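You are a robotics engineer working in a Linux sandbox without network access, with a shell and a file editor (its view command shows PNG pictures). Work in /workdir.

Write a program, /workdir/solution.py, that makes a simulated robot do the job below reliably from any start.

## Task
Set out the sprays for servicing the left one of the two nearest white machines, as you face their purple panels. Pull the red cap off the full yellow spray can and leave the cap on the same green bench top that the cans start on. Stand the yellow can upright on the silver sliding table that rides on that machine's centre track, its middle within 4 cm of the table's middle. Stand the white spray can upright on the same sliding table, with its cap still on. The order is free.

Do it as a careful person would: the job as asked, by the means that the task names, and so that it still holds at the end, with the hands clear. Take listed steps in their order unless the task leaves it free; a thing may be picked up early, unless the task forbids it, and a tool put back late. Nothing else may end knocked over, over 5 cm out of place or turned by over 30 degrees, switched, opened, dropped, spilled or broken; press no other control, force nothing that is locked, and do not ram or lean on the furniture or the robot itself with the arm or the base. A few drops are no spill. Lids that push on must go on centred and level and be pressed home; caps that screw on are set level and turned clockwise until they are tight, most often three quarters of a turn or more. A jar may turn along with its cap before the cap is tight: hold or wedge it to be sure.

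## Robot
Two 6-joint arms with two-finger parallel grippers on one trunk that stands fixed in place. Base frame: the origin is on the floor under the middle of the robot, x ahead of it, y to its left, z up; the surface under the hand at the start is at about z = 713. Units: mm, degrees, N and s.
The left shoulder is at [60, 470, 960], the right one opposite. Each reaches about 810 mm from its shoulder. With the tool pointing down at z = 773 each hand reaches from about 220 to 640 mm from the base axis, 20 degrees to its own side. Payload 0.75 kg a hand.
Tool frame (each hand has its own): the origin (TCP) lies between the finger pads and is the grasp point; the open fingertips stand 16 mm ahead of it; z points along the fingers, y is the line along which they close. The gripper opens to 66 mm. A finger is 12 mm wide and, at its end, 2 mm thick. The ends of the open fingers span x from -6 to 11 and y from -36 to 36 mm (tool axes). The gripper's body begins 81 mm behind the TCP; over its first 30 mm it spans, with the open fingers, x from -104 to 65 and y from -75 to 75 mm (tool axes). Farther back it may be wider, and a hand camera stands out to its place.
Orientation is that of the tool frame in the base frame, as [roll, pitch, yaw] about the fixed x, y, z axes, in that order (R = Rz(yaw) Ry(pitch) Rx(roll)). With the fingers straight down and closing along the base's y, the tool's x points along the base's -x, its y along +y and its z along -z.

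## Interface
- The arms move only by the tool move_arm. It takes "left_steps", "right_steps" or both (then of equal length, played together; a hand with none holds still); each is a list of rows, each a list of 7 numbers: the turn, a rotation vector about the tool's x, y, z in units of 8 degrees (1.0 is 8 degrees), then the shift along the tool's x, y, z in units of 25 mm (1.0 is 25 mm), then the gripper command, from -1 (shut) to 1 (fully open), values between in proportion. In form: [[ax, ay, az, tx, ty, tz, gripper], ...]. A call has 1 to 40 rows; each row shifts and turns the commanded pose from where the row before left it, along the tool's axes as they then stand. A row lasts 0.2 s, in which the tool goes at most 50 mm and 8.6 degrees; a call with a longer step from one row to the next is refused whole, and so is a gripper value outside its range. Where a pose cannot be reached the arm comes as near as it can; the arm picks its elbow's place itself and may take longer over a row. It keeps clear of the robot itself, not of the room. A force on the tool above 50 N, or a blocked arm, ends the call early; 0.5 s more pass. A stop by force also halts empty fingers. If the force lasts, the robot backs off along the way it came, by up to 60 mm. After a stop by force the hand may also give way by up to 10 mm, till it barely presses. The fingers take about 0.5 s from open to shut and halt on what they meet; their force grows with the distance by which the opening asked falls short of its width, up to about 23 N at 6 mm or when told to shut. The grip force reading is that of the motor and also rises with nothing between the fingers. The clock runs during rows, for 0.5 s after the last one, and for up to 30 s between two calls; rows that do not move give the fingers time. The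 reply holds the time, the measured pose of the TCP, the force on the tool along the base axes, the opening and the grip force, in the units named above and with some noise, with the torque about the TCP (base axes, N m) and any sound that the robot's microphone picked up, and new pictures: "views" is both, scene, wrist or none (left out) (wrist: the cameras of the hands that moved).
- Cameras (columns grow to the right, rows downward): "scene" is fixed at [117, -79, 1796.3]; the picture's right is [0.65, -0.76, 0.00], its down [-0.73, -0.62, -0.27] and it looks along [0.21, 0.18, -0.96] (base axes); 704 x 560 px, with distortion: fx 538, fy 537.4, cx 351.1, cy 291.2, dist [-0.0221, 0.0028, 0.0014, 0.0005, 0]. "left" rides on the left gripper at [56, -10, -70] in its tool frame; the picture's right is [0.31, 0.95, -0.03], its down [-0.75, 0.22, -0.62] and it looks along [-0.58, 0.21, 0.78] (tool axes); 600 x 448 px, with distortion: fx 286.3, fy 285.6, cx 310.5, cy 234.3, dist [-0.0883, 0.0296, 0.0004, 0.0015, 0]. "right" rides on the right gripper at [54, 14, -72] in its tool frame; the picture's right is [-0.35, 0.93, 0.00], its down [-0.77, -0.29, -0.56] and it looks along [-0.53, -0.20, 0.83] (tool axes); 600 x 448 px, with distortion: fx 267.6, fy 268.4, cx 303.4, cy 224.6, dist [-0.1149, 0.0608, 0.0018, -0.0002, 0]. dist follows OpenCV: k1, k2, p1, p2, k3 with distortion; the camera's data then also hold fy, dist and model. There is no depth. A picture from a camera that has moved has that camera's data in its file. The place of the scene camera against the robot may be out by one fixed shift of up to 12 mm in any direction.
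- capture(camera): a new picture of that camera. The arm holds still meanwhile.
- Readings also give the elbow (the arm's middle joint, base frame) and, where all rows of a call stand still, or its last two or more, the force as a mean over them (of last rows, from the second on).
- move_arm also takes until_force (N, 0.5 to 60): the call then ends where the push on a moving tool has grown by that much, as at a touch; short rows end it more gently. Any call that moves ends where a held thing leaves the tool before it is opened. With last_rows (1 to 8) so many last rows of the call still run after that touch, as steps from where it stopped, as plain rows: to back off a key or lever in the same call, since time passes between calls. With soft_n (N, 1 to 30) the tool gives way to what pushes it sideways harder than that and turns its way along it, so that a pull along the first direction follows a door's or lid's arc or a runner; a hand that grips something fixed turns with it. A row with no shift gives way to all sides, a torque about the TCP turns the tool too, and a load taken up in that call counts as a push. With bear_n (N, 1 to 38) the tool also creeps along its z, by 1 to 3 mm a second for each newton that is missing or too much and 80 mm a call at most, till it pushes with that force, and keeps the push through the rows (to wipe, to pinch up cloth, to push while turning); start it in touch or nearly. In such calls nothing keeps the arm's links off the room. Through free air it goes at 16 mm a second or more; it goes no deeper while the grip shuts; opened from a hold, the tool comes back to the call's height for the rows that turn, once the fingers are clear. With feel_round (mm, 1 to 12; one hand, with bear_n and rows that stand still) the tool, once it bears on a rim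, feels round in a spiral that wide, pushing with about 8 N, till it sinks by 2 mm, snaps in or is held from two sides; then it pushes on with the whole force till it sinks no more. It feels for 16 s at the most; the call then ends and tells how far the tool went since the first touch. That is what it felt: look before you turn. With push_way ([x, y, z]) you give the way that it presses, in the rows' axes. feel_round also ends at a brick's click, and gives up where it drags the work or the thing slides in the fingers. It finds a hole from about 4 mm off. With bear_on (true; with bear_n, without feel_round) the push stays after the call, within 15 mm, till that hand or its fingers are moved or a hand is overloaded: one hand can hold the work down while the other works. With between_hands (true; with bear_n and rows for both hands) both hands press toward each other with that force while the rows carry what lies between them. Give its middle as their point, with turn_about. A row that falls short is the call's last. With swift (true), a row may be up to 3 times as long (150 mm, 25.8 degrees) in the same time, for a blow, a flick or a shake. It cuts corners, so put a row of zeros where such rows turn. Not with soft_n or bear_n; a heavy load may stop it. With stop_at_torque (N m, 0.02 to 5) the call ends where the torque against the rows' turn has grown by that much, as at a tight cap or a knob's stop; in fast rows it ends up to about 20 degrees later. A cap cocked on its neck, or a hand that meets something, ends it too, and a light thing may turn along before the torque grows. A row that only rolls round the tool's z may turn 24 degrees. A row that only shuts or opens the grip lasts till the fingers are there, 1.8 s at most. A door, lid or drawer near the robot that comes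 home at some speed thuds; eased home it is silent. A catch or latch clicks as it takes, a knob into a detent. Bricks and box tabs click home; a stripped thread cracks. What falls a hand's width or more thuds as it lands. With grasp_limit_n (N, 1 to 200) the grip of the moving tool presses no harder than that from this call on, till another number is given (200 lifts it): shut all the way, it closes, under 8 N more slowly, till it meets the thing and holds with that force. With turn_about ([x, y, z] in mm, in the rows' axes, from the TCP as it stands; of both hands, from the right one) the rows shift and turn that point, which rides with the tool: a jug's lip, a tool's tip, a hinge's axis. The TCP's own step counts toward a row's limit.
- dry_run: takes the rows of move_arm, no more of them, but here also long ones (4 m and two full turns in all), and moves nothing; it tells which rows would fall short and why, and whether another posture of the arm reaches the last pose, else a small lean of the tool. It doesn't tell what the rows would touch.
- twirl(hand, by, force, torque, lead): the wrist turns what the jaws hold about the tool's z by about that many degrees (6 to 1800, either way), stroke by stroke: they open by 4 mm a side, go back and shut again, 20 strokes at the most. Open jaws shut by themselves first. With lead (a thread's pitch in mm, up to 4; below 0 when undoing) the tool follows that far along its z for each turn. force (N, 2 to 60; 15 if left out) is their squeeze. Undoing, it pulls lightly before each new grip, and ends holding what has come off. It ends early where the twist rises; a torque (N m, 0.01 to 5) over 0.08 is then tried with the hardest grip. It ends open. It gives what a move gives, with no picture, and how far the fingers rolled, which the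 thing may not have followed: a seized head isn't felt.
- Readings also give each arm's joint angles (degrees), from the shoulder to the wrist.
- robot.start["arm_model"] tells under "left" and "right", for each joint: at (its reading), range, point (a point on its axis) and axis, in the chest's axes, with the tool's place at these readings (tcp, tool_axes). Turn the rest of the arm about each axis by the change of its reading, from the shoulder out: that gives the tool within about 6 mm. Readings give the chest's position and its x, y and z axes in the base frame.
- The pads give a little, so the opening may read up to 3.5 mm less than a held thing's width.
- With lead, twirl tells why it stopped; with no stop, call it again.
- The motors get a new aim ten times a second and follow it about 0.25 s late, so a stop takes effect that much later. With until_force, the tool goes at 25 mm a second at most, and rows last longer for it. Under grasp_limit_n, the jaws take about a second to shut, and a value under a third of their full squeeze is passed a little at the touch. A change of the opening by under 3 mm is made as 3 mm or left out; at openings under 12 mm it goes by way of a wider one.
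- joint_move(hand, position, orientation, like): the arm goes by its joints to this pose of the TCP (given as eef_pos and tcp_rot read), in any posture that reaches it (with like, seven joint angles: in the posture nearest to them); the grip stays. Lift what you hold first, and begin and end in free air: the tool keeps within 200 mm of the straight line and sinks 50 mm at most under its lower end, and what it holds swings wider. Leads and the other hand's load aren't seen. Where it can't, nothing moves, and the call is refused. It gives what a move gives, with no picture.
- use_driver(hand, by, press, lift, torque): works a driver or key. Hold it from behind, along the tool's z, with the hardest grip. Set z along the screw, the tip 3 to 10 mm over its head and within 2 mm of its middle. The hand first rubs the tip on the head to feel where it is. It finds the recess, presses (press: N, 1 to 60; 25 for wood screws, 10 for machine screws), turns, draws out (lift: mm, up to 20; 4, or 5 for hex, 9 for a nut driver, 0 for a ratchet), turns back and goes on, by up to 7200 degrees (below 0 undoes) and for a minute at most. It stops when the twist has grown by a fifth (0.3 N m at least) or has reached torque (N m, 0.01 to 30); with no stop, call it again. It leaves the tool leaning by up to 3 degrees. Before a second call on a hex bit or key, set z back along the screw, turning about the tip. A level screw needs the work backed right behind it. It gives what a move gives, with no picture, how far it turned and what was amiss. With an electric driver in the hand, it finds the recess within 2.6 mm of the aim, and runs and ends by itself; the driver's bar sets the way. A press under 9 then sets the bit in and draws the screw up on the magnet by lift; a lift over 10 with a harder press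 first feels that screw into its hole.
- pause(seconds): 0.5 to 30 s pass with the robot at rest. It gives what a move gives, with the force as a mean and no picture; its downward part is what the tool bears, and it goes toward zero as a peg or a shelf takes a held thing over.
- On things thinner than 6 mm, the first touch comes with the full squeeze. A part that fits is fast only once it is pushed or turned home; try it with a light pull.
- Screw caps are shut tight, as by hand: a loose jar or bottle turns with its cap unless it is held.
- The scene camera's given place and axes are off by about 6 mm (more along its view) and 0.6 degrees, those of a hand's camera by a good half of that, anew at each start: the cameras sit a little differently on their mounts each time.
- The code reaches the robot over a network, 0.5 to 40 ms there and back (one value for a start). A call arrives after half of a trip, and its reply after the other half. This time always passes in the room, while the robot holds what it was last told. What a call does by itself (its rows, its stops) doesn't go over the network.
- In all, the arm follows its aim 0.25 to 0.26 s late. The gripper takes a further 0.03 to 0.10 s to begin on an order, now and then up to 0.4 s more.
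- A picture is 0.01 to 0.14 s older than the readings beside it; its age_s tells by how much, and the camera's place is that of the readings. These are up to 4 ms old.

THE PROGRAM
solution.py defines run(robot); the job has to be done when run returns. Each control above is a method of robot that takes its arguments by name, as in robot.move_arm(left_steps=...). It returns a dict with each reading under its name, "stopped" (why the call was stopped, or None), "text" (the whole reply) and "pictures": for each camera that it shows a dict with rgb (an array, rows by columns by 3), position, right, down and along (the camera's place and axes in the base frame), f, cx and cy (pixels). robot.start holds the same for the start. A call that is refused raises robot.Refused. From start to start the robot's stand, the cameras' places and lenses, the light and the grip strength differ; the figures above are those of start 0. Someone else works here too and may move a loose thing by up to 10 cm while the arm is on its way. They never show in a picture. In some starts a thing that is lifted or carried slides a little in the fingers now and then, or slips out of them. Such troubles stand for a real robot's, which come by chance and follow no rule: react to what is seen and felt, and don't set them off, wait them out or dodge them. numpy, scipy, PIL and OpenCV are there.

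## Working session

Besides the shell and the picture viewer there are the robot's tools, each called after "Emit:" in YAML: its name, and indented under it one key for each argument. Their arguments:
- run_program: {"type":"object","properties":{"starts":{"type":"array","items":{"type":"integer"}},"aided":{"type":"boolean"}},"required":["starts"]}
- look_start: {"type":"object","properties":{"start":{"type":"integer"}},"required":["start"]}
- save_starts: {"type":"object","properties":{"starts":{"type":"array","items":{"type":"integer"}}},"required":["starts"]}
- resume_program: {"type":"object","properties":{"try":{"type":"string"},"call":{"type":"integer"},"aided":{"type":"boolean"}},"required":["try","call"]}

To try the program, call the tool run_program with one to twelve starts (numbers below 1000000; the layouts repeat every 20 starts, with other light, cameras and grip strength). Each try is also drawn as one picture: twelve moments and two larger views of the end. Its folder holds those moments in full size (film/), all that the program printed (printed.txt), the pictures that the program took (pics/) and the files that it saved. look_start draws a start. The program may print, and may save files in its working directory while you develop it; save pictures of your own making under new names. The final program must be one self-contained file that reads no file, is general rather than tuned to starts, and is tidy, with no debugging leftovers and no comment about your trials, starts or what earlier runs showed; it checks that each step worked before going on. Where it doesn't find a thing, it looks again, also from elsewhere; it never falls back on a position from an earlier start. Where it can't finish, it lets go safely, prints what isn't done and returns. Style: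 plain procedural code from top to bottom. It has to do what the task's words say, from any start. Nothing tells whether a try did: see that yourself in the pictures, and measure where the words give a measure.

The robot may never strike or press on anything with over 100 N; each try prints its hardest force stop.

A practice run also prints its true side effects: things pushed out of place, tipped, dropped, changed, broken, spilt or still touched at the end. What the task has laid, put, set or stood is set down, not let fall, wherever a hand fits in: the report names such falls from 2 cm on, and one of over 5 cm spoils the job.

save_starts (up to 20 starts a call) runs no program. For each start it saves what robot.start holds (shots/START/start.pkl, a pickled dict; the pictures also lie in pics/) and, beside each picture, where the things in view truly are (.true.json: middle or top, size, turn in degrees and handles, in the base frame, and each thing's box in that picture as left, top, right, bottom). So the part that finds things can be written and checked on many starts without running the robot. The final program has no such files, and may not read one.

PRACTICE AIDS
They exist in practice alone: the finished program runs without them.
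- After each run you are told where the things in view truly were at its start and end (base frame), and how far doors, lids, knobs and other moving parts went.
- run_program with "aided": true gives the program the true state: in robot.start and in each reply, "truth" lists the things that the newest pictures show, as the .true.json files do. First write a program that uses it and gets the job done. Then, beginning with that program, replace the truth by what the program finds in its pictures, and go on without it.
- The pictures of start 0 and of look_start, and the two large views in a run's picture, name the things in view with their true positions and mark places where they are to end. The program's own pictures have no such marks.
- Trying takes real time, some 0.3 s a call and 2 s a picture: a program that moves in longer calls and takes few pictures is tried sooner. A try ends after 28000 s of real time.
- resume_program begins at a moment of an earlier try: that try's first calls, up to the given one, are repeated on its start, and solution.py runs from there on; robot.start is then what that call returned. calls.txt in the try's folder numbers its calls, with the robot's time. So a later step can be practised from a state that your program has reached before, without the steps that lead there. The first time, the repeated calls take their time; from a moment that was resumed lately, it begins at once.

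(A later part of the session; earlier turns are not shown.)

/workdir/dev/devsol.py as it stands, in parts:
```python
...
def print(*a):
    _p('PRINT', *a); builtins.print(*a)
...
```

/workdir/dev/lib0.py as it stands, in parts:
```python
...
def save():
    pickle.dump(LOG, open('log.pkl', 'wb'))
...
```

View /workdir/v/cap_212_217.png

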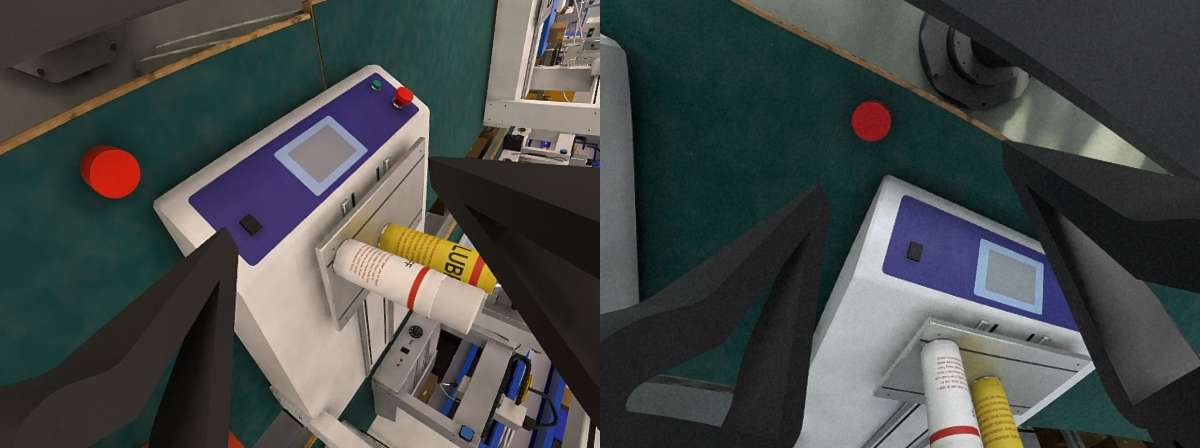

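Emit:
run_program:
  starts: [322,323,324,327,328,329,330,331,4412,5517,6620,7725]

```text
start 322: the program ran to its end; ended at 367 s after 201 calls; force stops 0; side effects: none; picture: runs/030_start322/film.png
truly, at the start (base frame, mm): lubricant can middle [322.0, -96.0, 830.0], turned -62.0 degrees; first finished robot table middle [596.0, 89.0, 905.0], slid to 0.0 (shut 0.0, open 276.0); flux cleaner can middle [334.0, 52.0, 807.0], turned -168.0 degrees; can cap middle [322.0, -96.0, 923.0], turned -62.0 degrees; can cap middle [334.0, 52.0, 877.0], turned -168.0 degrees; first finished robot emergency stop middle [421.0, 277.0, 857.0], slid to 0.0 (shut 0.0, open 8.0); first finished robot start button middle [399.0, 276.0, 802.0], slid to -0.0 (shut 0.0, open 4.0)
truly, at the end (base frame, mm): lubricant can middle [602.0, 92.0, 1020.0], turned -38.0 degrees; first finished robot table middle [596.0, 89.0, 905.0], slid to 0.0 (shut 0.0, open 276.0); flux cleaner can middle [542.0, -35.0, 997.0], turned -171.0 degrees; second finished robot emergency stop middle [446.0, -638.0, 857.0], slid to 0.0 (shut 0.0, open 8.0)
truly, parts that move: first finished robot table slides from 0 (shut) to 276 (open) mm: 0 at the start, 0 to 0 on the way, 0 at the end; first finished robot emergency stop slides from 0 (shut) to 8 (open) mm: 0 at the start, 0 to 0 on the way, 0 at the end; first finished robot start button slides from 0 (shut) to 4 (open) mm: -0 at the start, -0 to -0 on the way, -0 at the end; second finished robot emergency stop slides from 0 (shut) to 8 (open) mm: 0 at the start, 0 to 0 on the way, 0 at the end; first finished robot tool slide slides from 0 (shut) to 67 (open) mm: 0 at the start, 0 to 0 on the way, 0 at the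 end
Done: both cans stand on the table, the cap on the bench.

start 323: the program ran to its end; ended at 352 s after 226 calls; force stops 0; side effects: none; picture: runs/030_start323/film.png
truly, at the start (base frame, mm): lubricant can middle [394.0, -96.0, 897.0], turned -73.0 degrees; first finished robot table middle [677.0, 119.0, 977.0], slid to 0.0 (shut 0.0, open 301.0); flux cleaner can middle [386.0, 80.0, 872.0], turned 166.0 degrees; first finished robot emergency stop middle [484.0, 320.0, 925.0], slid to 0.0 (shut 0.0, open 8.0); first finished robot start button middle [461.0, 319.0, 864.0], slid to -0.0 (shut 0.0, open 4.0); brown flux bottle middle [540.0, 485.0, 877.0], turned 17.0 degrees; second finished robot emergency stop middle [523.0, -674.0, 925.0], slid to 0.0 (shut 0.0, open 8.0); second finished robot start button middle [499.0, -676.0, 864.0], slid to -0.0 (shut 0.0, open 4.0); can cap middle [394.0, -96.0, 1002.0], turned -73.0 degrees; can cap middle [386.0, 80.0, 951.0], turned 166.0 degrees
truly, at the end (base frame, mm): lubricant can middle [664.0, 132.0, 1105.0], turned -5.0 degrees; first finished robot table middle [677.0, 119.0, 977.0], slid to 0.0 (shut 0.0, open 301.0); flux cleaner can middle [690.0, 252.0, 1079.0], turned -176.0 degrees; first finished robot emergency stop middle [484.0, 320.0, 925.0], slid to 0.0 (shut 0.0, open 8.0); first finished robot start button middle [461.0, 319.0, 864.0], slid to -0.0 (shut 0.0, open 4.0); second finished robot emergency stop middle [523.0, -674.0, 925.0], slid to 0.0 (shut 0.0, open 8.0); brown flux bottle middle [540.0, 485.0, 877.0], turned 17.0 degrees
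truly, parts that move: first finished robot table slides from 0 (shut) to 301 (open) mm: 0 at the start, 0 to 0 on the way, 0 at the end; first finished robot emergency stop slides from 0 (shut) to 8 (open) mm: 0 at the start, 0 to 0 on the way, 0 at the end; first finished robot start button slides from 0 (shut) to 4 (open) mm: -0 at the start, -0 to -0 on the way, -0 at the end; second finished robot emergency stop slides from 0 (shut) to 8 (open) mm: 0 at the start, 0 to 0 on the way, 0 at the end; second finished robot start button slides from 0 (shut) to 4 (open) mm: -0 at the start, -0 to -0 on the way, -0 at the end; first finished robot tool slide slides from 0 (shut) to 73 (open) mm: 0 at the start, 0 to 0 on the way, 0 at the end
Done: both cans stand on the table, the cap on the bench.

start 324: the program ran to its end; ended at 516 s after 330 calls; force stops 0; side effects: none; picture: runs/030_start324/film.png
truly, at the start (base frame, mm): lubricant can middle [313.0, -121.0, 927.0], turned -62.0 degrees; first finished robot table middle [614.0, 94.0, 1003.0], slid to 0.0 (shut 0.0, open 307.0); flux cleaner can middle [314.0, 79.0, 900.0], turned -169.0 degrees; first finished robot emergency stop middle [426.0, 308.0, 949.0], slid to 0.0 (shut 0.0, open 8.0); first finished robot start button middle [402.0, 307.0, 888.0], slid to -0.0 (shut 0.0, open 4.0); second finished robot emergency stop middle [422.0, -709.0, 949.0], slid to 0.0 (shut 0.0, open 8.0); can cap middle [313.0, -121.0, 1040.0], turned -62.0 degrees; second finished robot start button middle [398.0, -709.0, 888.0], slid to -0.0 (shut 0.0, open 4.0); can cap middle [314.0, 79.0, 985.0], turned -169.0 degrees
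truly, at the end (base frame, mm): lubricant can middle [600.0, 104.0, 1139.0], turned 10.0 degrees; first finished robot table middle [614.0, 94.0, 1003.0], slid to 0.0 (shut 0.0, open 307.0); flux cleaner can middle [662.0, 235.0, 1112.0], turned -151.0 degrees; first finished robot emergency stop middle [426.0, 308.0, 949.0], slid to 0.0 (shut 0.0, open 8.0); first finished robot start button middle [402.0, 307.0, 888.0], slid to -0.0 (shut 0.0, open 4.0); second finished robot emergency stop middle [422.0, -709.0, 949.0], slid to 0.0 (shut 0.0, open 8.0); second finished robot start button middle [398.0, -709.0, 888.0], slid to -0.0 (shut 0.0, open 4.0); can cap middle [662.0, 235.0, 1196.0], turned -151.0 degrees
truly, parts that move: first finished robot table slides from 0 (shut) to 307 (open) mm: 0 at the start, 0 to 0 on the way, 0 at the end; first finished robot emergency stop slides from 0 (shut) to 8 (open) mm: 0 at the start, 0 to 0 on the way, 0 at the end; first finished robot start button slides from 0 (shut) to 4 (open) mm: -0 at the start, -0 to -0 on the way, -0 at the end; second finished robot emergency stop slides from 0 (shut) to 8 (open) mm: 0 at the start, 0 to 0 on the way, 0 at the end; second finished robot start button slides from 0 (shut) to 4 (open) mm: -0 at the start, -0 to -0 on the way, -0 at the end; first finished robot tool slide slides from 0 (shut) to 74 (open) mm: 0 at the start, 0 to 0 on the way, 0 at the end
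Trouble: the white can does not sit well in the fingers.
Trouble: the open can does not sit well in the fingers.
Done: both cans stand on the table, the cap on the bench.

start 327: the program ran to its end; ended at 347 s after 203 calls; force stops 0; side effects: none; picture: runs/030_start327/film.png
truly, at the start (base frame, mm): lubricant can middle [277.0, -114.0, 827.0], turned -72.0 degrees; first finished robot table middle [561.0, 53.0, 906.0], slid to 0.0 (shut 0.0, open 280.0); flux cleaner can middle [295.0, 56.0, 804.0], turned -177.0 degrees; can cap middle [277.0, -114.0, 919.0], turned -72.0 degrees; can cap middle [295.0, 56.0, 874.0], turned -177.0 degrees; first finished robot emergency stop middle [407.0, 262.0, 858.0], slid to 0.0 (shut 0.0, open 8.0); first finished robot start button middle [385.0, 264.0, 801.0], slid to -0.0 (shut 0.0, open 4.0)
truly, at the end (base frame, mm): lubricant can middle [565.0, 53.0, 1020.0], turned -43.0 degrees; first finished robot table middle [561.0, 53.0, 906.0], slid to 0.0 (shut 0.0, open 280.0); flux cleaner can middle [497.0, -68.0, 997.0], turned -176.0 degrees; second finished robot emergency stop middle [324.0, -662.0, 858.0], slid to 0.0 (shut 0.0, open 8.0); first finished robot emergency stop middle [407.0, 262.0, 858.0], slid to 0.0 (shut 0.0, open 8.0)
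truly, parts that move: first finished robot table slides from 0 (shut) to 280 (open) mm: 0 at the start, 0 to 0 on the way, 0 at the end; first finished robot emergency stop slides from 0 (shut) to 8 (open) mm: 0 at the start, 0 to 0 on the way, 0 at the end; first finished robot start button slides from 0 (shut) to 4 (open) mm: -0 at the start, -0 to -0 on the way, -0 at the end; second finished robot emergency stop slides from 0 (shut) to 8 (open) mm: 0 at the start, 0 to 0 on the way, 0 at the end; first finished robot tool slide slides from 0 (shut) to 68 (open) mm: 0 at the start, 0 to 0 on the way, 0 at the end; first finished robot carriage slides from 0 (shut) to 329 (open) mm: 0 at the start, 0 to 0 on the way, 0 at the end
Done: both cans stand on the table, the cap on the bench.

start 328: the program ran to its end; ended at 345 s after 204 calls; force stops 0; side effects: none; picture: runs/030_start328/film.png
truly, at the start (base frame, mm): lubricant can middle [310.0, -126.0, 841.0], turned -80.0 degrees; first finished robot table middle [590.0, 48.0, 904.0], slid to 0.0 (shut 0.0, open 276.0); flux cleaner can middle [326.0, 25.0, 815.0], turned 179.0 degrees; can cap middle [310.0, -126.0, 945.0], turned -80.0 degrees; can cap middle [326.0, 25.0, 894.0], turned 179.0 degrees; first finished robot emergency stop middle [422.0, 241.0, 856.0], slid to 0.0 (shut 0.0, open 8.0); first finished robot start button middle [401.0, 241.0, 801.0], slid to -0.0 (shut 0.0, open 4.0)
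truly, at the end (base frame, mm): lubricant can middle [583.0, 56.0, 1031.0], turned -49.0 degrees; first finished robot table middle [590.0, 48.0, 904.0], slid to 0.0 (shut 0.0, open 276.0); flux cleaner can middle [538.0, -55.0, 1005.0], turned -170.0 degrees; lid middle [568.0, 385.0, 922.0], turned -27.0 degrees; second finished robot emergency stop middle [412.0, -672.0, 856.0], slid to 0.0 (shut 0.0, open 8.0)
truly, parts that move: first finished robot table slides from 0 (shut) to 276 (open) mm: 0 at the start, 0 to 0 on the way, 0 at the end; first finished robot emergency stop slides from 0 (shut) to 8 (open) mm: 0 at the start, 0 to 0 on the way, 0 at the end; first finished robot start button slides from 0 (shut) to 4 (open) mm: -0 at the start, -0 to -0 on the way, -0 at the end; second finished robot emergency stop slides from 0 (shut) to 8 (open) mm: 0 at the start, 0 to 0 on the way, 0 at the end; first finished robot tool slide slides from 0 (shut) to 67 (open) mm: 0 at the start, 0 to 0 on the way, 0 at the end
Done: both cans stand on the table, the cap on the bench.

start 329: the program ran to its end; ended at 346 s after 200 calls; force stops 0; side effects: none; picture: runs/030_start329/film.png
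truly, at the start (base frame, mm): lubricant can middle [290.0, -76.0, 790.0], turned -49.0 degrees; first finished robot table middle [548.0, 131.0, 868.0], slid to 0.0 (shut 0.0, open 269.0); flux cleaner can middle [294.0, 92.0, 768.0], turned -162.0 degrees; can cap middle [290.0, -76.0, 878.0], turned -49.0 degrees; first finished robot emergency stop middle [368.0, 304.0, 821.0], slid to 0.0 (shut 0.0, open 7.0); can cap middle [294.0, 92.0, 835.0], turned -162.0 degrees; first finished robot start button middle [347.0, 302.0, 766.0], slid to -0.0 (shut 0.0, open 4.0); lid middle [495.0, 478.0, 885.0], turned -126.0 degrees; water bottle middle [495.0, 478.0, 789.0], turned -126.0 degrees; first finished robot tool slide middle [786.0, 314.0, 1133.0], slid to 0.0 (shut 0.0, open 65.0)
truly, at the end (base frame, mm): lubricant can middle [555.0, 128.0, 976.0], turned -10.0 degrees; first finished robot table middle [548.0, 131.0, 868.0], slid to 0.0 (shut 0.0, open 269.0); flux cleaner can middle [511.0, 5.0, 954.0], turned -154.0 degrees; lid middle [495.0, 478.0, 885.0], turned -126.0 degrees; first finished robot emergency stop middle [368.0, 304.0, 821.0], slid to 0.0 (shut 0.0, open 7.0); second finished robot emergency stop middle [439.0, -585.0, 821.0], slid to 0.0 (shut 0.0, open 7.0)
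truly, parts that move: first finished robot table slides from 0 (shut) to 269 (open) mm: 0 at the start, 0 to 0 on the way, 0 at the end; first finished robot emergency stop slides from 0 (shut) to 7 (open) mm: 0 at the start, 0 to 0 on the way, 0 at the end; first finished robot start button slides from 0 (shut) to 4 (open) mm: -0 at the start, -0 to -0 on the way, -0 at the end; first finished robot tool slide slides from 0 (shut) to 65 (open) mm: 0 at the start, 0 to 0 on the way, 0 at the end; second finished robot emergency stop slides from 0 (shut) to 7 (open) mm: 0 at the start, 0 to 0 on the way, 0 at the end; second finished robot start button slides from 0 (shut) to 4 (open) mm: -0 at the start, -0 to -0 on the way, -0 at the end; first finished robot carriage slides from 0 (shut) to 316 (open) mm: 0 at the start, 0 to 0 on the way, 0 at the end
Done: both cans stand on the table, the cap on the bench.

start 330: the program ran to its end; ended at 356 s after 202 calls; force stops 0; side effects: none; picture: runs/030_start330/film.png
truly, at the start (base frame, mm): lubricant can middle [309.0, -197.0, 795.0], turned -63.0 degrees; first finished robot table middle [585.0, -51.0, 864.0], slid to 0.0 (shut 0.0, open 268.0); flux cleaner can middle [321.0, -27.0, 772.0], turned 172.0 degrees; can cap middle [309.0, -197.0, 890.0], turned -63.0 degrees; can cap middle [321.0, -27.0, 843.0], turned 172.0 degrees; first finished robot emergency stop middle [447.0, 155.0, 817.0], slid to 0.0 (shut 0.0, open 7.0); first finished robot start button middle [426.0, 158.0, 763.0], slid to -0.0 (shut 0.0, open 4.0)
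truly, at the end (base frame, mm): lubricant can middle [589.0, -52.0, 980.0], turned -41.0 degrees; first finished robot table middle [585.0, -51.0, 864.0], slid to 0.0 (shut 0.0, open 268.0); flux cleaner can middle [517.0, -135.0, 956.0], turned -170.0 degrees; can cap middle [517.0, -135.0, 1028.0], turned -170.0 degrees
truly, parts that move: first finished robot table slides from 0 (shut) to 268 (open) mm: 0 at the start, 0 to 0 on the way, 0 at the end; first finished robot emergency stop slides from 0 (shut) to 7 (open) mm: 0 at the start, 0 to 0 on the way, 0 at the end; first finished robot start button slides from 0 (shut) to 4 (open) mm: -0 at the start, -0 to -0 on the way, -0 at the end; first finished robot tool slide slides from 0 (shut) to 65 (open) mm: 0 at the start, 0 to 0 on the way, 0 at the end; second finished robot emergency stop slides from 0 (shut) to 7 (open) mm: 0 at the start, 0 to 0 on the way, 0 at the end; second finished robot start button slides from 0 (shut) to 4 (open) mm: -0 at the start, -0 to -0 on the way, -0 at the end
Done: both cans stand on the table, the cap on the bench.

start 331: the program ran to its end; ended at 351 s after 204 calls; force stops 0; side effects: none; picture: runs/030_start331/film.png
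truly, at the start (base frame, mm): lubricant can middle [297.0, -143.0, 811.0], turned -92.0 degrees; first finished robot table middle [581.0, 4.0, 875.0], slid to 0.0 (shut 0.0, open 268.0); flux cleaner can middle [312.0, 17.0, 787.0], turned -175.0 degrees; can cap middle [297.0, -143.0, 911.0], turned -92.0 degrees; can cap middle [312.0, 17.0, 862.0], turned -175.0 degrees; first finished robot emergency stop middle [440.0, 209.0, 829.0], slid to 0.0 (shut 0.0, open 7.0); first finished robot start button middle [419.0, 211.0, 774.0], slid to -0.0 (shut 0.0, open 4.0)
truly, at the end (base frame, mm): lubricant can middle [587.0, 0.0, 996.0], turned -68.0 degrees; first finished robot table middle [581.0, 4.0, 875.0], slid to 0.0 (shut 0.0, open 268.0); flux cleaner can middle [516.0, -113.0, 972.0], turned -156.0 degrees; second finished robot emergency stop middle [332.0, -673.0, 829.0], slid to 0.0 (shut 0.0, open 7.0)
truly, parts that move: first finished robot table slides from 0 (shut) to 268 (open) mm: 0 at the start, 0 to 0 on the way, 0 at the end; first finished robot emergency stop slides from 0 (shut) to 7 (open) mm: 0 at the start, 0 to 0 on the way, 0 at the end; first finished robot start button slides from 0 (shut) to 4 (open) mm: -0 at the start, -0 to -0 on the way, -0 at the end; second finished robot emergency stop slides from 0 (shut) to 7 (open) mm: 0 at the start, 0 to 0 on the way, 0 at the end; first finished robot tool slide slides from 0 (shut) to 65 (open) mm: 0 at the start, 0 to 0 on the way, 0 at the end; second finished robot start button slides from 0 (shut) to 4 (open) mm: -0 at the start, -0 to -0 on the way, -0 at the end
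Done: both cans stand on the table, the cap on the bench.

start 4412: the program ran to its end; ended at 339 s after 203 calls; force stops 0; side effects: none; picture: runs/030_start4412/film.png
truly, at the start (base frame, mm): lubricant can middle [288.0, -89.0, 818.0], turned -65.0 degrees; first finished robot table middle [571.0, 67.0, 888.0], slid to 0.0 (shut 0.0, open 272.0); flux cleaner can middle [311.0, 72.0, 795.0], turned -169.0 degrees; can cap middle [288.0, -89.0, 915.0], turned -65.0 degrees; can cap middle [311.0, 72.0, 868.0], turned -169.0 degrees; first finished robot emergency stop middle [414.0, 264.0, 841.0], slid to 0.0 (shut 0.0, open 8.0); first finished robot start button middle [393.0, 265.0, 786.0], slid to -0.0 (shut 0.0, open 4.0)
truly, at the end (base frame, mm): lubricant can middle [580.0, 66.0, 1006.0], turned -41.0 degrees; first finished robot table middle [571.0, 67.0, 888.0], slid to 0.0 (shut 0.0, open 272.0); flux cleaner can middle [515.0, -57.0, 982.0], turned -161.0 degrees; second finished robot emergency stop middle [367.0, -635.0, 841.0], slid to 0.0 (shut 0.0, open 8.0)
truly, parts that move: first finished robot table slides from 0 (shut) to 272 (open) mm: 0 at the start, 0 to 0 on the way, 0 at the end; first finished robot emergency stop slides from 0 (shut) to 8 (open) mm: 0 at the start, 0 to 0 on the way, 0 at the end; first finished robot start button slides from 0 (shut) to 4 (open) mm: -0 at the start, -0 to -0 on the way, -0 at the end; second finished robot emergency stop slides from 0 (shut) to 8 (open) mm: 0 at the start, 0 to 0 on the way, 0 at the end; first finished robot tool slide slides from 0 (shut) to 66 (open) mm: 0 at the start, 0 to 0 on the way, 0 at the end
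Done: both cans stand on the table, the cap on the bench.

start 5517: the program ran to its end; ended at 433 s after 254 calls; force stops 0; side effects: none; picture: runs/030_start5517/film.png
truly, at the start (base frame, mm): lubricant can middle [311.0, -133.0, 815.0], turned -67.0 degrees; first finished robot table middle [595.0, 49.0, 887.0], slid to 0.0 (shut 0.0, open 273.0); flux cleaner can middle [330.0, 41.0, 792.0], turned 161.0 degrees; can cap middle [311.0, -133.0, 911.0], turned -67.0 degrees; can cap middle [330.0, 41.0, 864.0], turned 161.0 degrees; first finished robot emergency stop middle [438.0, 248.0, 839.0], slid to 0.0 (shut 0.0, open 8.0); first finished robot start button middle [416.0, 248.0, 784.0], slid to -0.0 (shut 0.0, open 4.0)
truly, at the end (base frame, mm): lubricant can middle [601.0, 52.0, 1004.0], turned -35.0 degrees; first finished robot table middle [595.0, 49.0, 887.0], slid to 0.0 (shut 0.0, open 273.0); flux cleaner can middle [537.0, -68.0, 980.0], turned 174.0 degrees; second finished robot emergency stop middle [390.0, -655.0, 839.0], slid to 0.0 (shut 0.0, open 8.0)
truly, parts that move: first finished robot table slides from 0 (shut) to 273 (open) mm: 0 at the start, 0 to 0 on the way, 0 at the end; first finished robot emergency stop slides from 0 (shut) to 8 (open) mm: 0 at the start, 0 to 0 on the way, 0 at the end; first finished robot start button slides from 0 (shut) to 4 (open) mm: -0 at the start, -0 to -0 on the way, -0 at the end; second finished robot emergency stop slides from 0 (shut) to 8 (open) mm: 0 at the start, 0 to 0 on the way, 0 at the end; first finished robot tool slide slides from 0 (shut) to 66 (open) mm: 0 at the start, 0 to 0 on the way, 0 at the end; second finished robot start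 button slides from 0 (shut) to 4 (open) mm: -0 at the start, -0 to -0 on the way, -0 at the end
Trouble: the open can does not sit well in the fingers.
Done: both cans stand on the table, the cap on the bench.

start 6620: the program ran to its end; ended at 340 s after 199 calls; force stops 0; side effects: none; picture: runs/030_start6620/film.png
truly, at the start (base frame, mm): lubricant can middle [265.0, -82.0, 820.0], turned -70.0 degrees; first finished robot table middle [537.0, 107.0, 895.0], slid to 0.0 (shut 0.0, open 275.0); flux cleaner can middle [274.0, 66.0, 797.0], turned -159.0 degrees; can cap middle [265.0, -82.0, 913.0], turned -70.0 degrees; can cap middle [274.0, 66.0, 867.0], turned -159.0 degrees; first finished robot emergency stop middle [361.0, 291.0, 847.0], slid to 0.0 (shut 0.0, open 8.0); first finished robot start button middle [339.0, 289.0, 791.0], slid to -0.0 (shut 0.0, open 4.0)
truly, at the end (base frame, mm): lubricant can middle [539.0, 108.0, 1009.0], turned -29.0 degrees; first finished robot table middle [537.0, 107.0, 895.0], slid to 0.0 (shut 0.0, open 275.0); flux cleaner can middle [495.0, -20.0, 986.0], turned -145.0 degrees; second finished robot emergency stop middle [398.0, -620.0, 847.0], slid to 0.0 (shut 0.0, open 8.0); first finished robot emergency stop middle [361.0, 291.0, 847.0], slid to 0.0 (shut 0.0, open 8.0)
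truly, parts that move: first finished robot table slides from 0 (shut) to 275 (open) mm: 0 at the start, 0 to 0 on the way, 0 at the end; first finished robot emergency stop slides from 0 (shut) to 8 (open) mm: 0 at the start, 0 to 0 on the way, 0 at the end; first finished robot start button slides from 0 (shut) to 4 (open) mm: -0 at the start, -0 to -0 on the way, -0 at the end; second finished robot emergency stop slides from 0 (shut) to 8 (open) mm: 0 at the start, 0 to 0 on the way, 0 at the end; first finished robot tool slide slides from 0 (shut) to 66 (open) mm: 0 at the start, 0 to 0 on the way, 0 at the end; second finished robot start button slides from 0 (shut) to 4 (open) mm: -0 at the start, -0 to -0 on the way, -0 at the end
Done: both cans stand on the table, the cap on the bench.

start 7725: the program ran to its end; ended at 348 s after 231 calls; force stops 0; side effects: none; picture: runs/030_start7725/film.png
truly, at the start (base frame, mm): lubricant can middle [323.0, -123.0, 922.0], turned -74.0 degrees; first finished robot table middle [637.0, 57.0, 998.0], slid to 0.0 (shut 0.0, open 310.0); flux cleaner can middle [345.0, 49.0, 894.0], turned -167.0 degrees; first finished robot emergency stop middle [462.0, 285.0, 944.0], slid to 0.0 (shut 0.0, open 9.0); second finished robot emergency stop middle [390.0, -740.0, 944.0], slid to 0.0 (shut 0.0, open 9.0); first finished robot start button middle [437.0, 286.0, 881.0], slid to -0.0 (shut 0.0, open 4.0); can cap middle [323.0, -123.0, 1035.0], turned -74.0 degrees; second finished robot start button middle [366.0, -739.0, 881.0], slid to -0.0 (shut 0.0, open 4.0)
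truly, at the end (base frame, mm): lubricant can middle [617.0, 71.0, 1136.0], turned -8.0 degrees; first finished robot table middle [637.0, 57.0, 998.0], slid to 0.0 (shut 0.0, open 310.0); flux cleaner can middle [607.0, 198.0, 1108.0], turned -152.0 degrees; first finished robot emergency stop middle [462.0, 285.0, 944.0], slid to 0.0 (shut 0.0, open 9.0); second finished robot emergency stop middle [390.0, -740.0, 944.0], slid to 0.0 (shut 0.0, open 9.0); can cap middle [607.0, 198.0, 1194.0], turned -152.0 degrees; first finished robot start button middle [437.0, 286.0, 881.0], slid to -0.0 (shut 0.0, open 4.0); second finished robot start button middle [366.0, -739.0, 881.0], slid to -0.0 (shut 0.0, open 4.0)
truly, parts that move: first finished robot table slides from 0 (shut) to 310 (open) mm: 0 at the start, 0 to 0 on the way, 0 at the end; first finished robot emergency stop slides from 0 (shut) to 9 (open) mm: 0 at the start, 0 to 0 on the way, 0 at the end; second finished robot emergency stop slides from 0 (shut) to 9 (open) mm: 0 at the start, 0 to 0 on the way, 0 at the end; first finished robot start button slides from 0 (shut) to 4 (open) mm: -0 at the start, -0 to -0 on the way, -0 at the end; second finished robot start button slides from 0 (shut) to 4 (open) mm: -0 at the start, -0 to -0 on the way, -0 at the end; first finished robot tool slide slides from 0 (shut) to 75 (open) mm: 0 at the start, 0 to 0 on the way, 0 at the end
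Done: both cans stand on the table, the cap on the bench.
```

```bash
cd /workdir && ls runs/030_start324/film runs/030_start324/pics | grep -v json | tr '\n' ' '; echo; ls runs/030_start5517/pics | grep -v json | tr '\n' ' '; python3 - <<'E'
import numpy as np, glob
from PIL import Image, ImageDraw
# start: yellow start z, white start z, table, yellow end, white end, stop1, slide range
D={322:(830,807,(596,89,905),(602,92,1020),(542,-35,997),(421,277),276),
323:(897,872,(677,119,977),(664,132,1105),(690,252,1079),(484,320),301),
324:(927,900,(614,94,1003),(600,104,1139),(662,235,1112),(426,308),307),
327:(827,804,(561,53,906),(565,53,1020),(497,-68,997),(407,262),280),
328:(841,815,(590,48,904),(583,56,1031),(538,-55,1005),(422,241),276),
329:(790,768,(548,131,868),(555,128,976),(511,5,954),(368,304),269),
330:(795,772,(585,-51,864),(589,-52,980),(517,-135,956),(447,155),268),
331:(811,787,(581,4,875),(587,0,996),(516,-113,972),(440,209),268),
4412:(818,795,(571,67,888),(580,66,1006),(515,-57,982),(414,264),272),
5517:(815,792,(595,49,887),(601,52,1004),(537,-68,980),(438,248),273),
6620:(820,797,(537,107,895),(539,108,1009),(495,-20,986),(361,291),275),
7725:(922,894,(637,57,998),(617,71,1136),(607,198,1108),(462,285),310)}
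ref=np.array([-174,205.])
for s,(yz,wz,t,y,w,b,r) in D.items():
    t,y,w=map(np.array,(t,y,w)); d=np.array(b)-t[:2]
    sc=np.linalg.norm(d)/np.linalg.norm(ref); a=np.arctan2(d[1],d[0])-np.arctan2(ref[1],ref[0])
    R=np.array([[np.cos(a),np.sin(a)],[-np.sin(a),np.cos(a)]])
    wl=R@(w-t)[:2]
    print(s,'yellow off %.0f'%np.linalg.norm((y-t)[:2]),'rise y %d w %d table %.0f'%(y[2]-yz,w[2]-wz,203.5*sc),'white middle inside edge',(np.array([107,174])*sc-abs(wl)).round())
W,H=400,299
m=Image.new('RGB',(4*W,3*H))
for k,s in enumerate(D):
    f=sorted(glob.glob(f'runs/030_start{s}/pics/*_right.png'))[-1]
    i=Image.open(f).convert('RGB').resize((W,H)); ImageDraw.Draw(i).text((4,4),str(s),fill=(255,255,0))
    m.paste(i,(k%4*W,k//4*H))
m.save('v/end030_right.png')
E
```

```text
runs/030_start324/film: 00_0s.png 01_29s.png 02_59s.png 03_83s.png 04_106s.png 05_136s.png 06_179s.png 07_231s.png 08_295s.png 09_345s.png 10_429s.png 11_516s.png  runs/030_start324/pics: 000_left.png 000_right.png 000_scene.png 006_left.png 008_left.png 011_left.png 013_left.png 016_left.png 019_left.png 023_right.png 026_right.png 029_right.png 032_right.png 034_right.png 039_left.png 041_left.png 068_right.png 072_right.png 111_left.png 115_left.png 117_left.png 143_right.png 146_right.png 178_left.png 182_left.png 184_left.png 207_right.png 209_right.png 211_right.png 257_right.png 295_left.png 299_left.png 301_left.png 319_right.png 322_right.png 326_right.png 363_left.png 367_left.png 370_right.png 
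000_left.png 000_right.png 000_scene.png 006_left.png 009_left.png 012_left.png 014_left.png 017_left.png 020_left.png 024_right.png 027_right.png 030_right.png 032_right.png 035_right.png 040_left.png 043_left.png 068_right.png 072_right.png 110_left.png 114_left.png 116_left.png 138_right.png 140_right.png 143_right.png 187_right.png 191_right.png 219_left.png 222_left.png 225_left.png 243_right.png 246_right.png 250_right.png 284_left.png 287_left.png 291_right.png 322 yellow off 7 rise y 190 w 190 table 194 white middle inside edge [43. 45.]
323 yellow off 18 rise y 208 w 207 table 211 white middle inside edge [90. 48.]
324 yellow off 17 rise y 212 w 212 table 216 white middle inside edge [63. 44.]
327 yellow off 4 rise y 193 w 193 table 196 white middle inside edge [48. 43.]
328 yellow off 11 rise y 190 w 190 table 194 white middle inside edge [49. 63.]
329 yellow off 8 rise y 186 w 186 table 189 white middle inside edge [50. 40.]
330 yellow off 4 rise y 185 w 184 table 188 white middle inside edge [41. 69.]
331 yellow off 7 rise y 185 w 185 table 188 white middle inside edge [46. 38.]
4412 yellow off 9 rise y 188 w 187 table 191 white middle inside edge [48. 37.]
5517 yellow off 7 rise y 189 w 188 table 192 white middle inside edge [47. 45.]
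6620 yellow off 2 rise y 189 w 189 table 193 white middle inside edge [52. 40.]
7725 yellow off 24 rise y 214 w 214 table 218 white middle inside edge [77. 47.]
```

View /workdir/runs/030_start324/film.png

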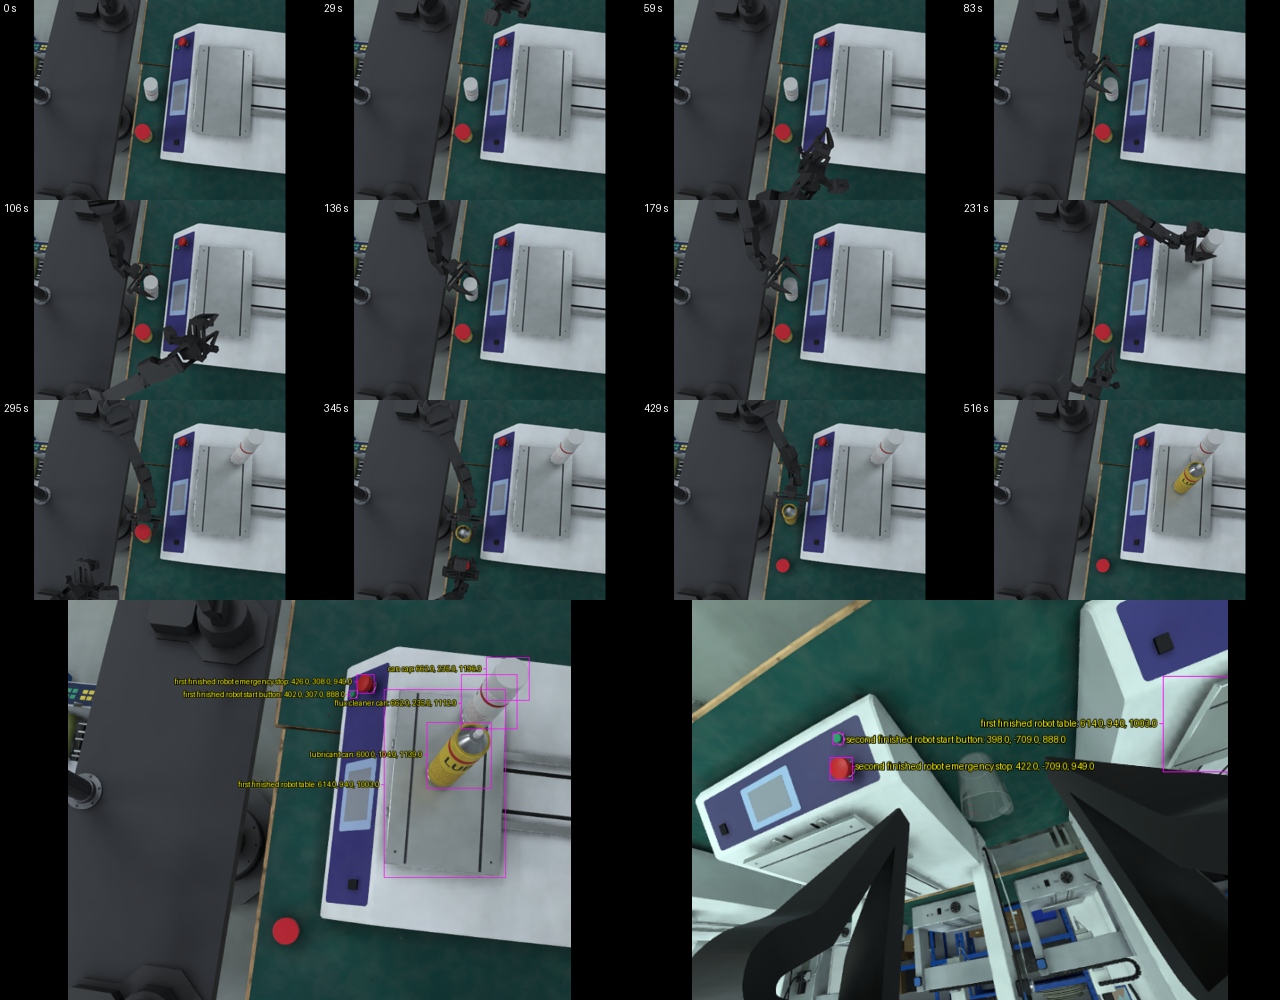

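```bash
cd /workdir && python3 - <<'E'
import glob
from PIL import Image, ImageDraw
S=[322,323,324,327,328,329,330,331,4412,5517,6620,7725]
W,H=400,318
m=Image.new('RGB',(4*W,3*H))
for k,s in enumerate(S):
    f=sorted(glob.glob(f'runs/030_start{s}/film/*.png'))[-1]
    i=Image.open(f).convert('RGB').resize((W,H)); ImageDraw.Draw(i).text((4,4),str(s),fill=(255,255,0))
    m.paste(i,(k%4*W,k//4*H))
m.save('v/end030.png')
F=[(324,'068'),(324,'072'),(324,'146'),(324,'257'),(324,'319'),(324,'322'),(5517,'187'),(5517,'191'),(5517,'246')]
W,H=520,388
m=Image.new('RGB',(3*W,3*H))
for k,(s,n) in enumerate(F):
    i=Image.open(f'runs/030_start{s}/pics/{n}_right.png').convert('RGB').resize((W,H)); ImageDraw.Draw(i).text((4,4),f'{s} {n}',fill=(255,255,0))
    m.paste(i,(k%3*W,k//3*H))
m.save('v/slips030.png')
E
grep -il -E "thud|click|crack" runs/030_start*/calls.txt; head -c 600 runs/030_start324/calls.txt
```

```text
1 0.9 s joint_move
2 1.8 s joint_move
3 2.5 s move_arm
4 6.2 s move_arm
5 6.2 s capture
6 10.2 s move_arm
7 10.2 s capture
8 17.8 s move_arm
9 17.8 s capture
10 20.9 s move_arm
11 20.9 s capture
12 23.7 s move_arm
13 23.8 s capture
14 29.0 s move_arm
15 29.0 s capture
16 33.3 s move_arm
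17 36.8 s move_arm
18 36.8 s capture
19 42.2 s move_arm
20 42.2 s capture
21 50.5 s move_arm
22 50.6 s capture
23 59.2 s move_arm
24 59.2 s capture
25 62.9 s move_arm
26 62.9 s capture
27 66.8 s move_arm
28 75.5 s move_arm
29 75.5 s capture
30 80.3 s move_arm
31 80.3 s capture
32 82.9 s move_arm
33 83.7 s move_
```

View /workdir/v/end030_right.png

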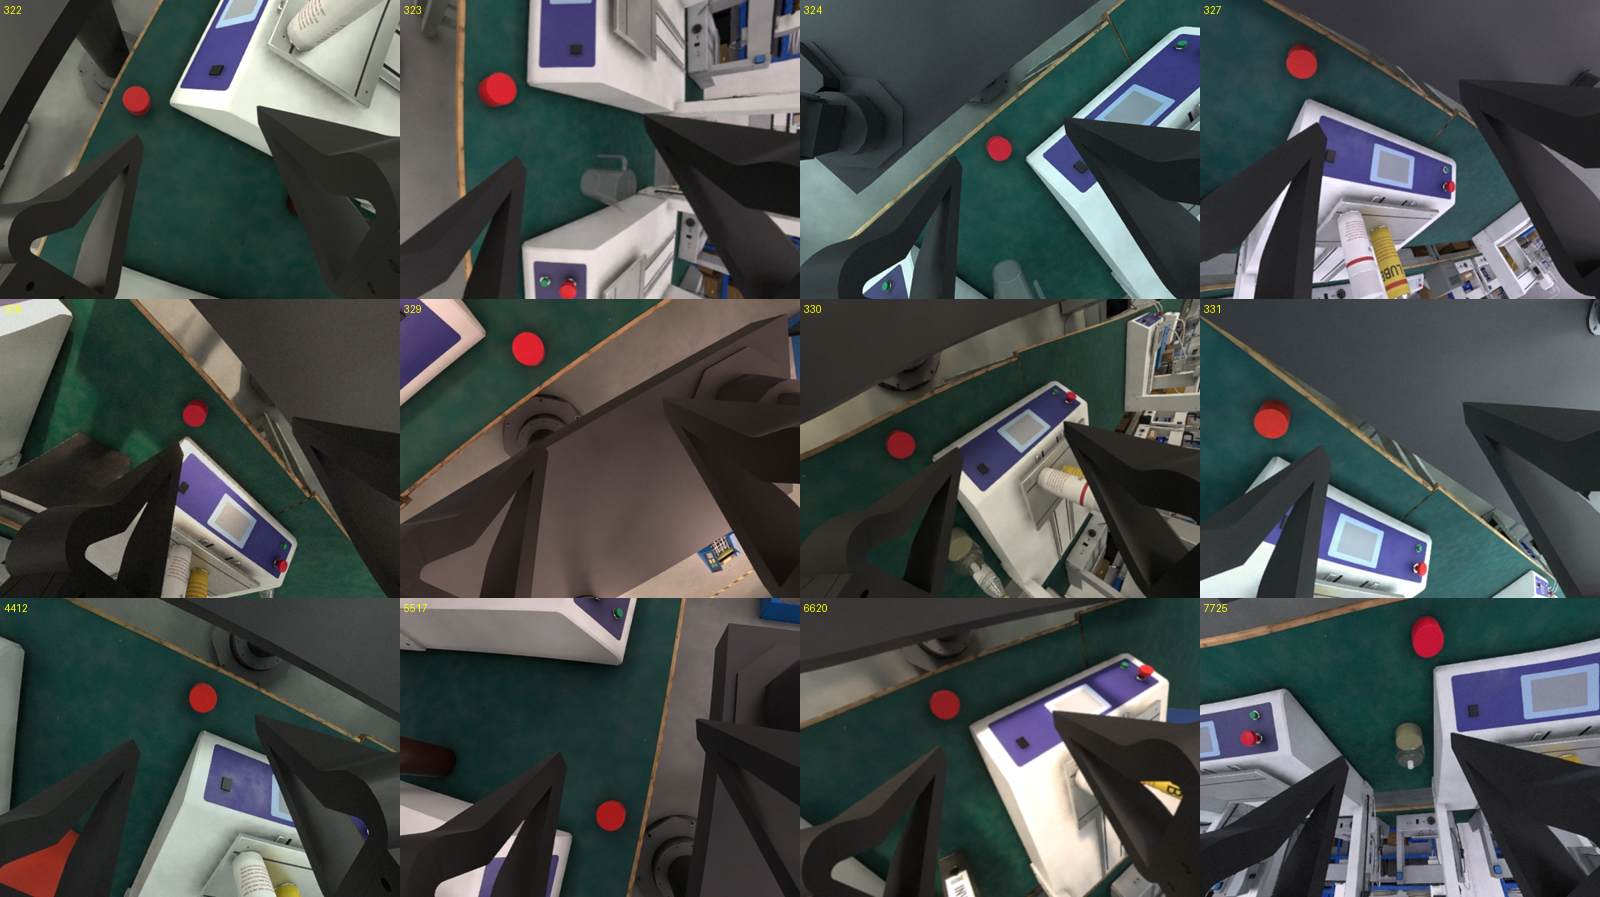

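View /workdir/v/end030.png

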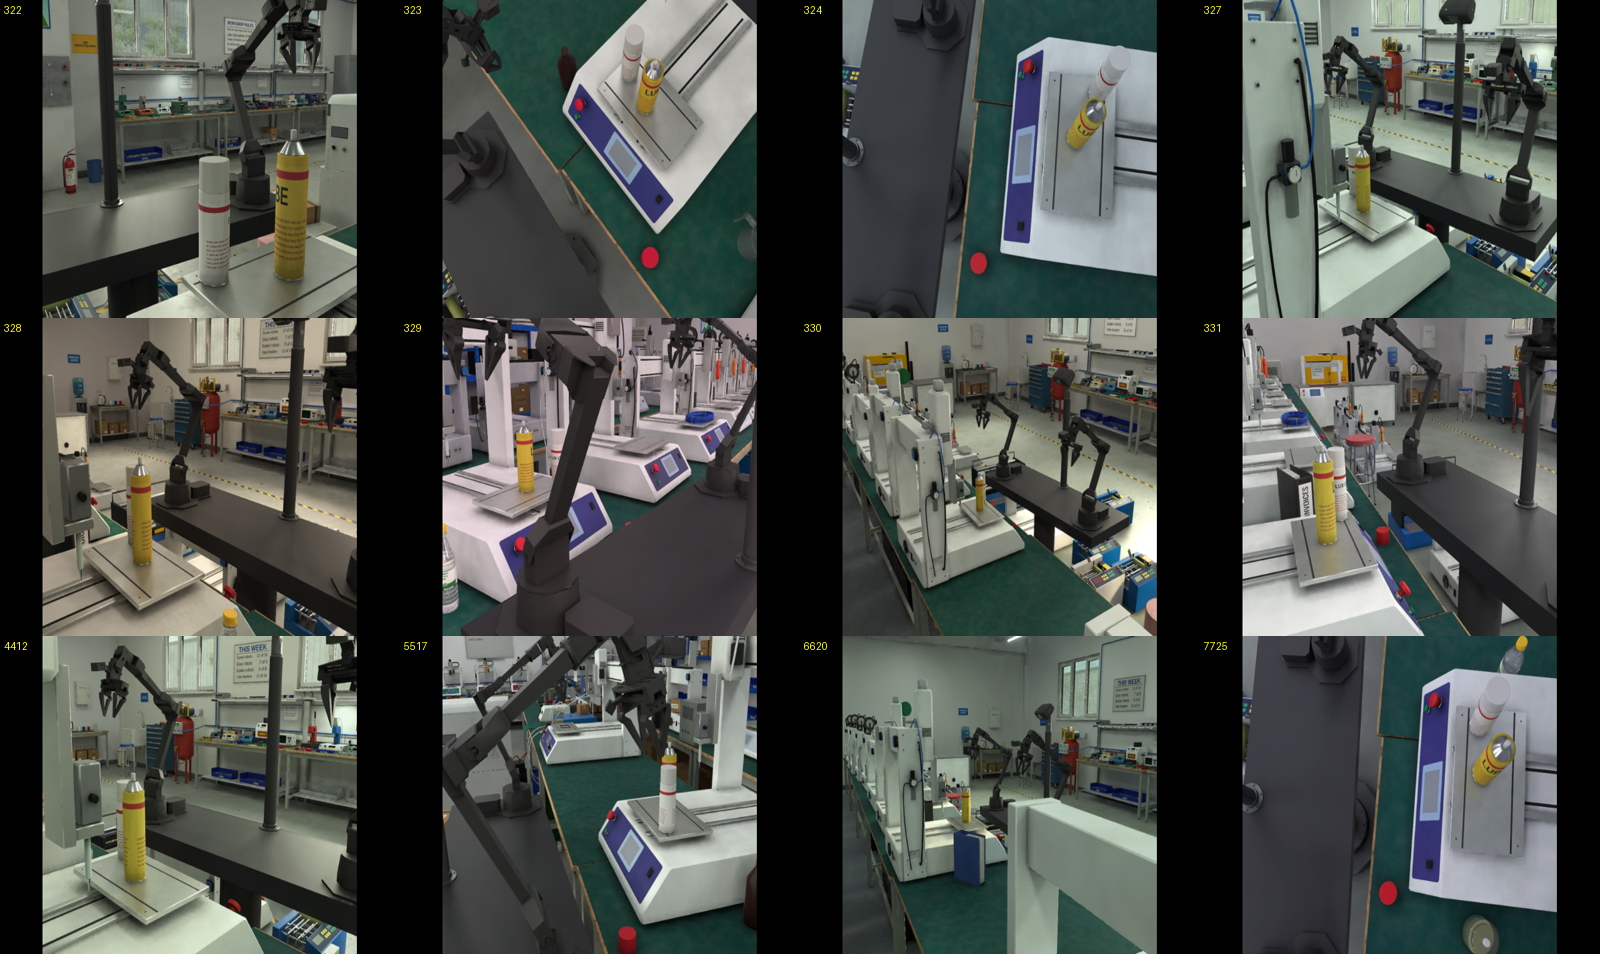

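View /workdir/v/slips030.png

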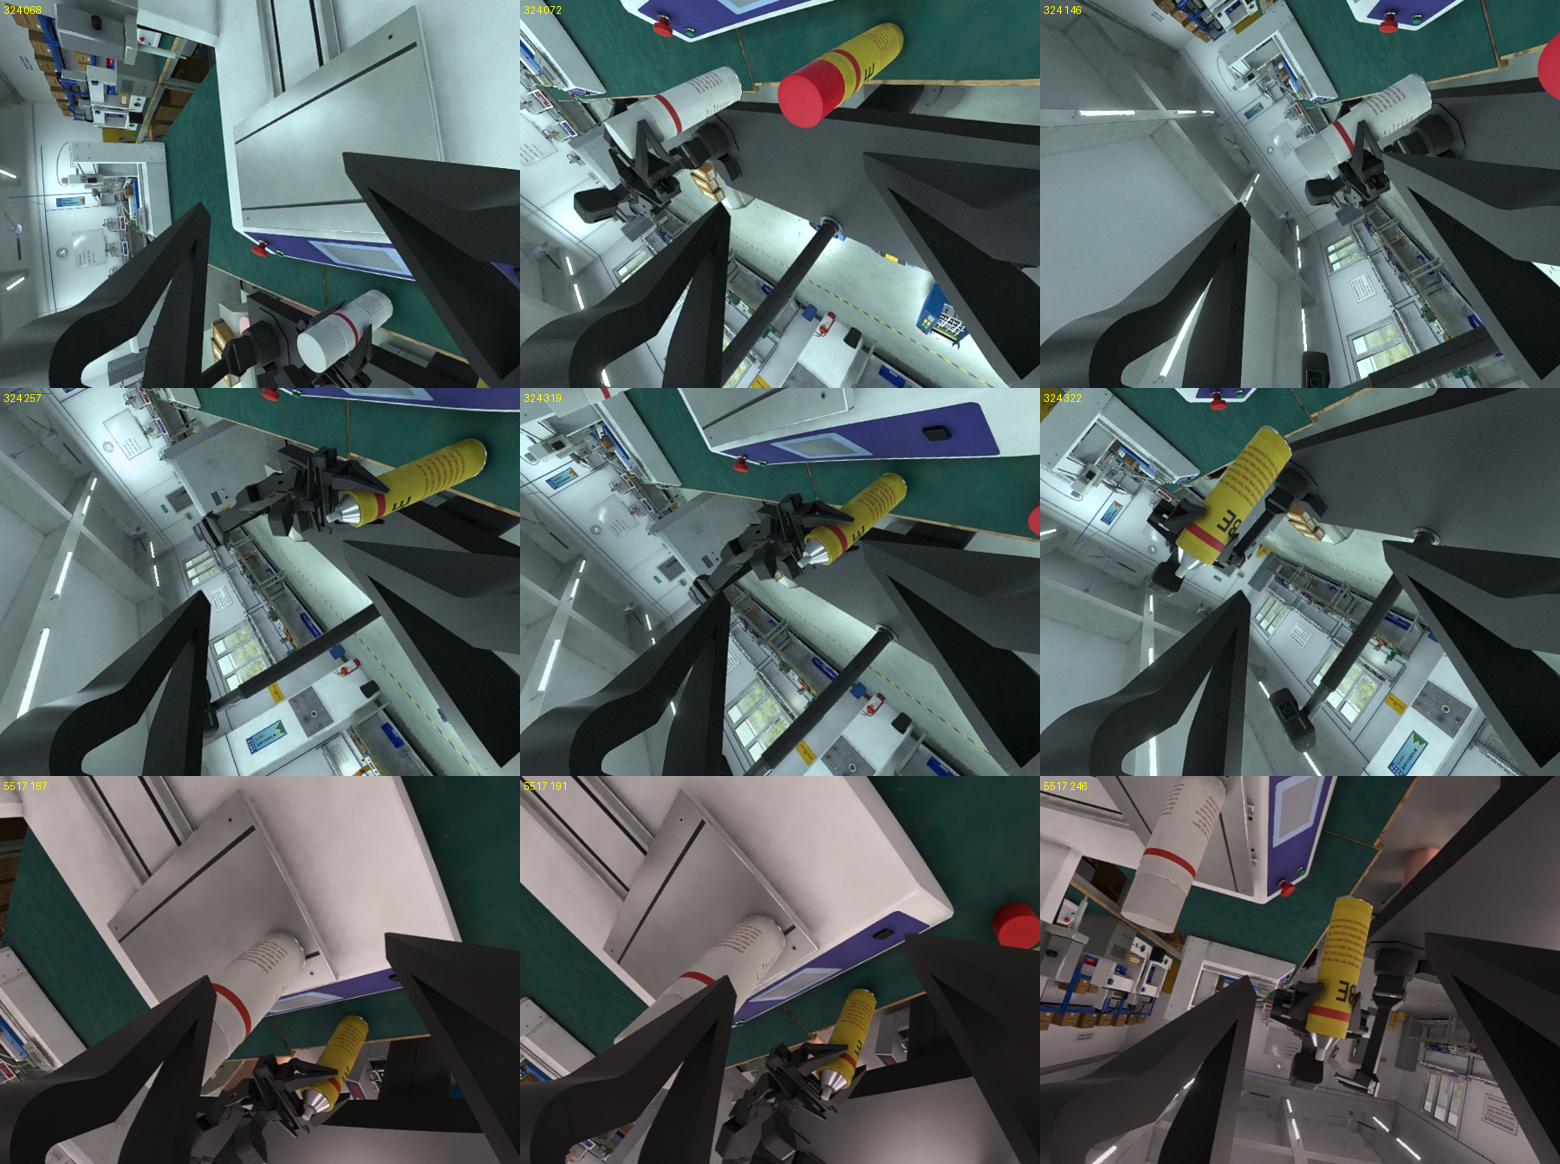

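```bash
cd /workdir && python3 - <<'E'
import glob
from PIL import Image, ImageDraw
S=['030_start%d'%s for s in (327,328,329,330,331,4412,6620)]+['029_start217']
W,H=400,299
m=Image.new('RGB',(4*W,2*H))
for k,s in enumerate(S):
    f=sorted(glob.glob(f'runs/{s}/pics/*_left.png'))[-1]
    i=Image.open(f).convert('RGB').resize((W,H)); ImageDraw.Draw(i).text((4,4),s,fill=(255,255,0))
    m.paste(i,(k%4*W,k//4*H))
m.save('v/end030_left.png')
E
md5sum solution.py runs/030_start322/solution.py runs/029_start212/solution.py; grep -n -E "open\(|truth|pickle|imwrite|\.save\(" solution.py
```

```text
f30ad91610b794ab6b4db76ee70a3acf  solution.py
f30ad91610b794ab6b4db76ee70a3acf  runs/030_start322/solution.py
f30ad91610b794ab6b4db76ee70a3acf  runs/029_start212/solution.py
```

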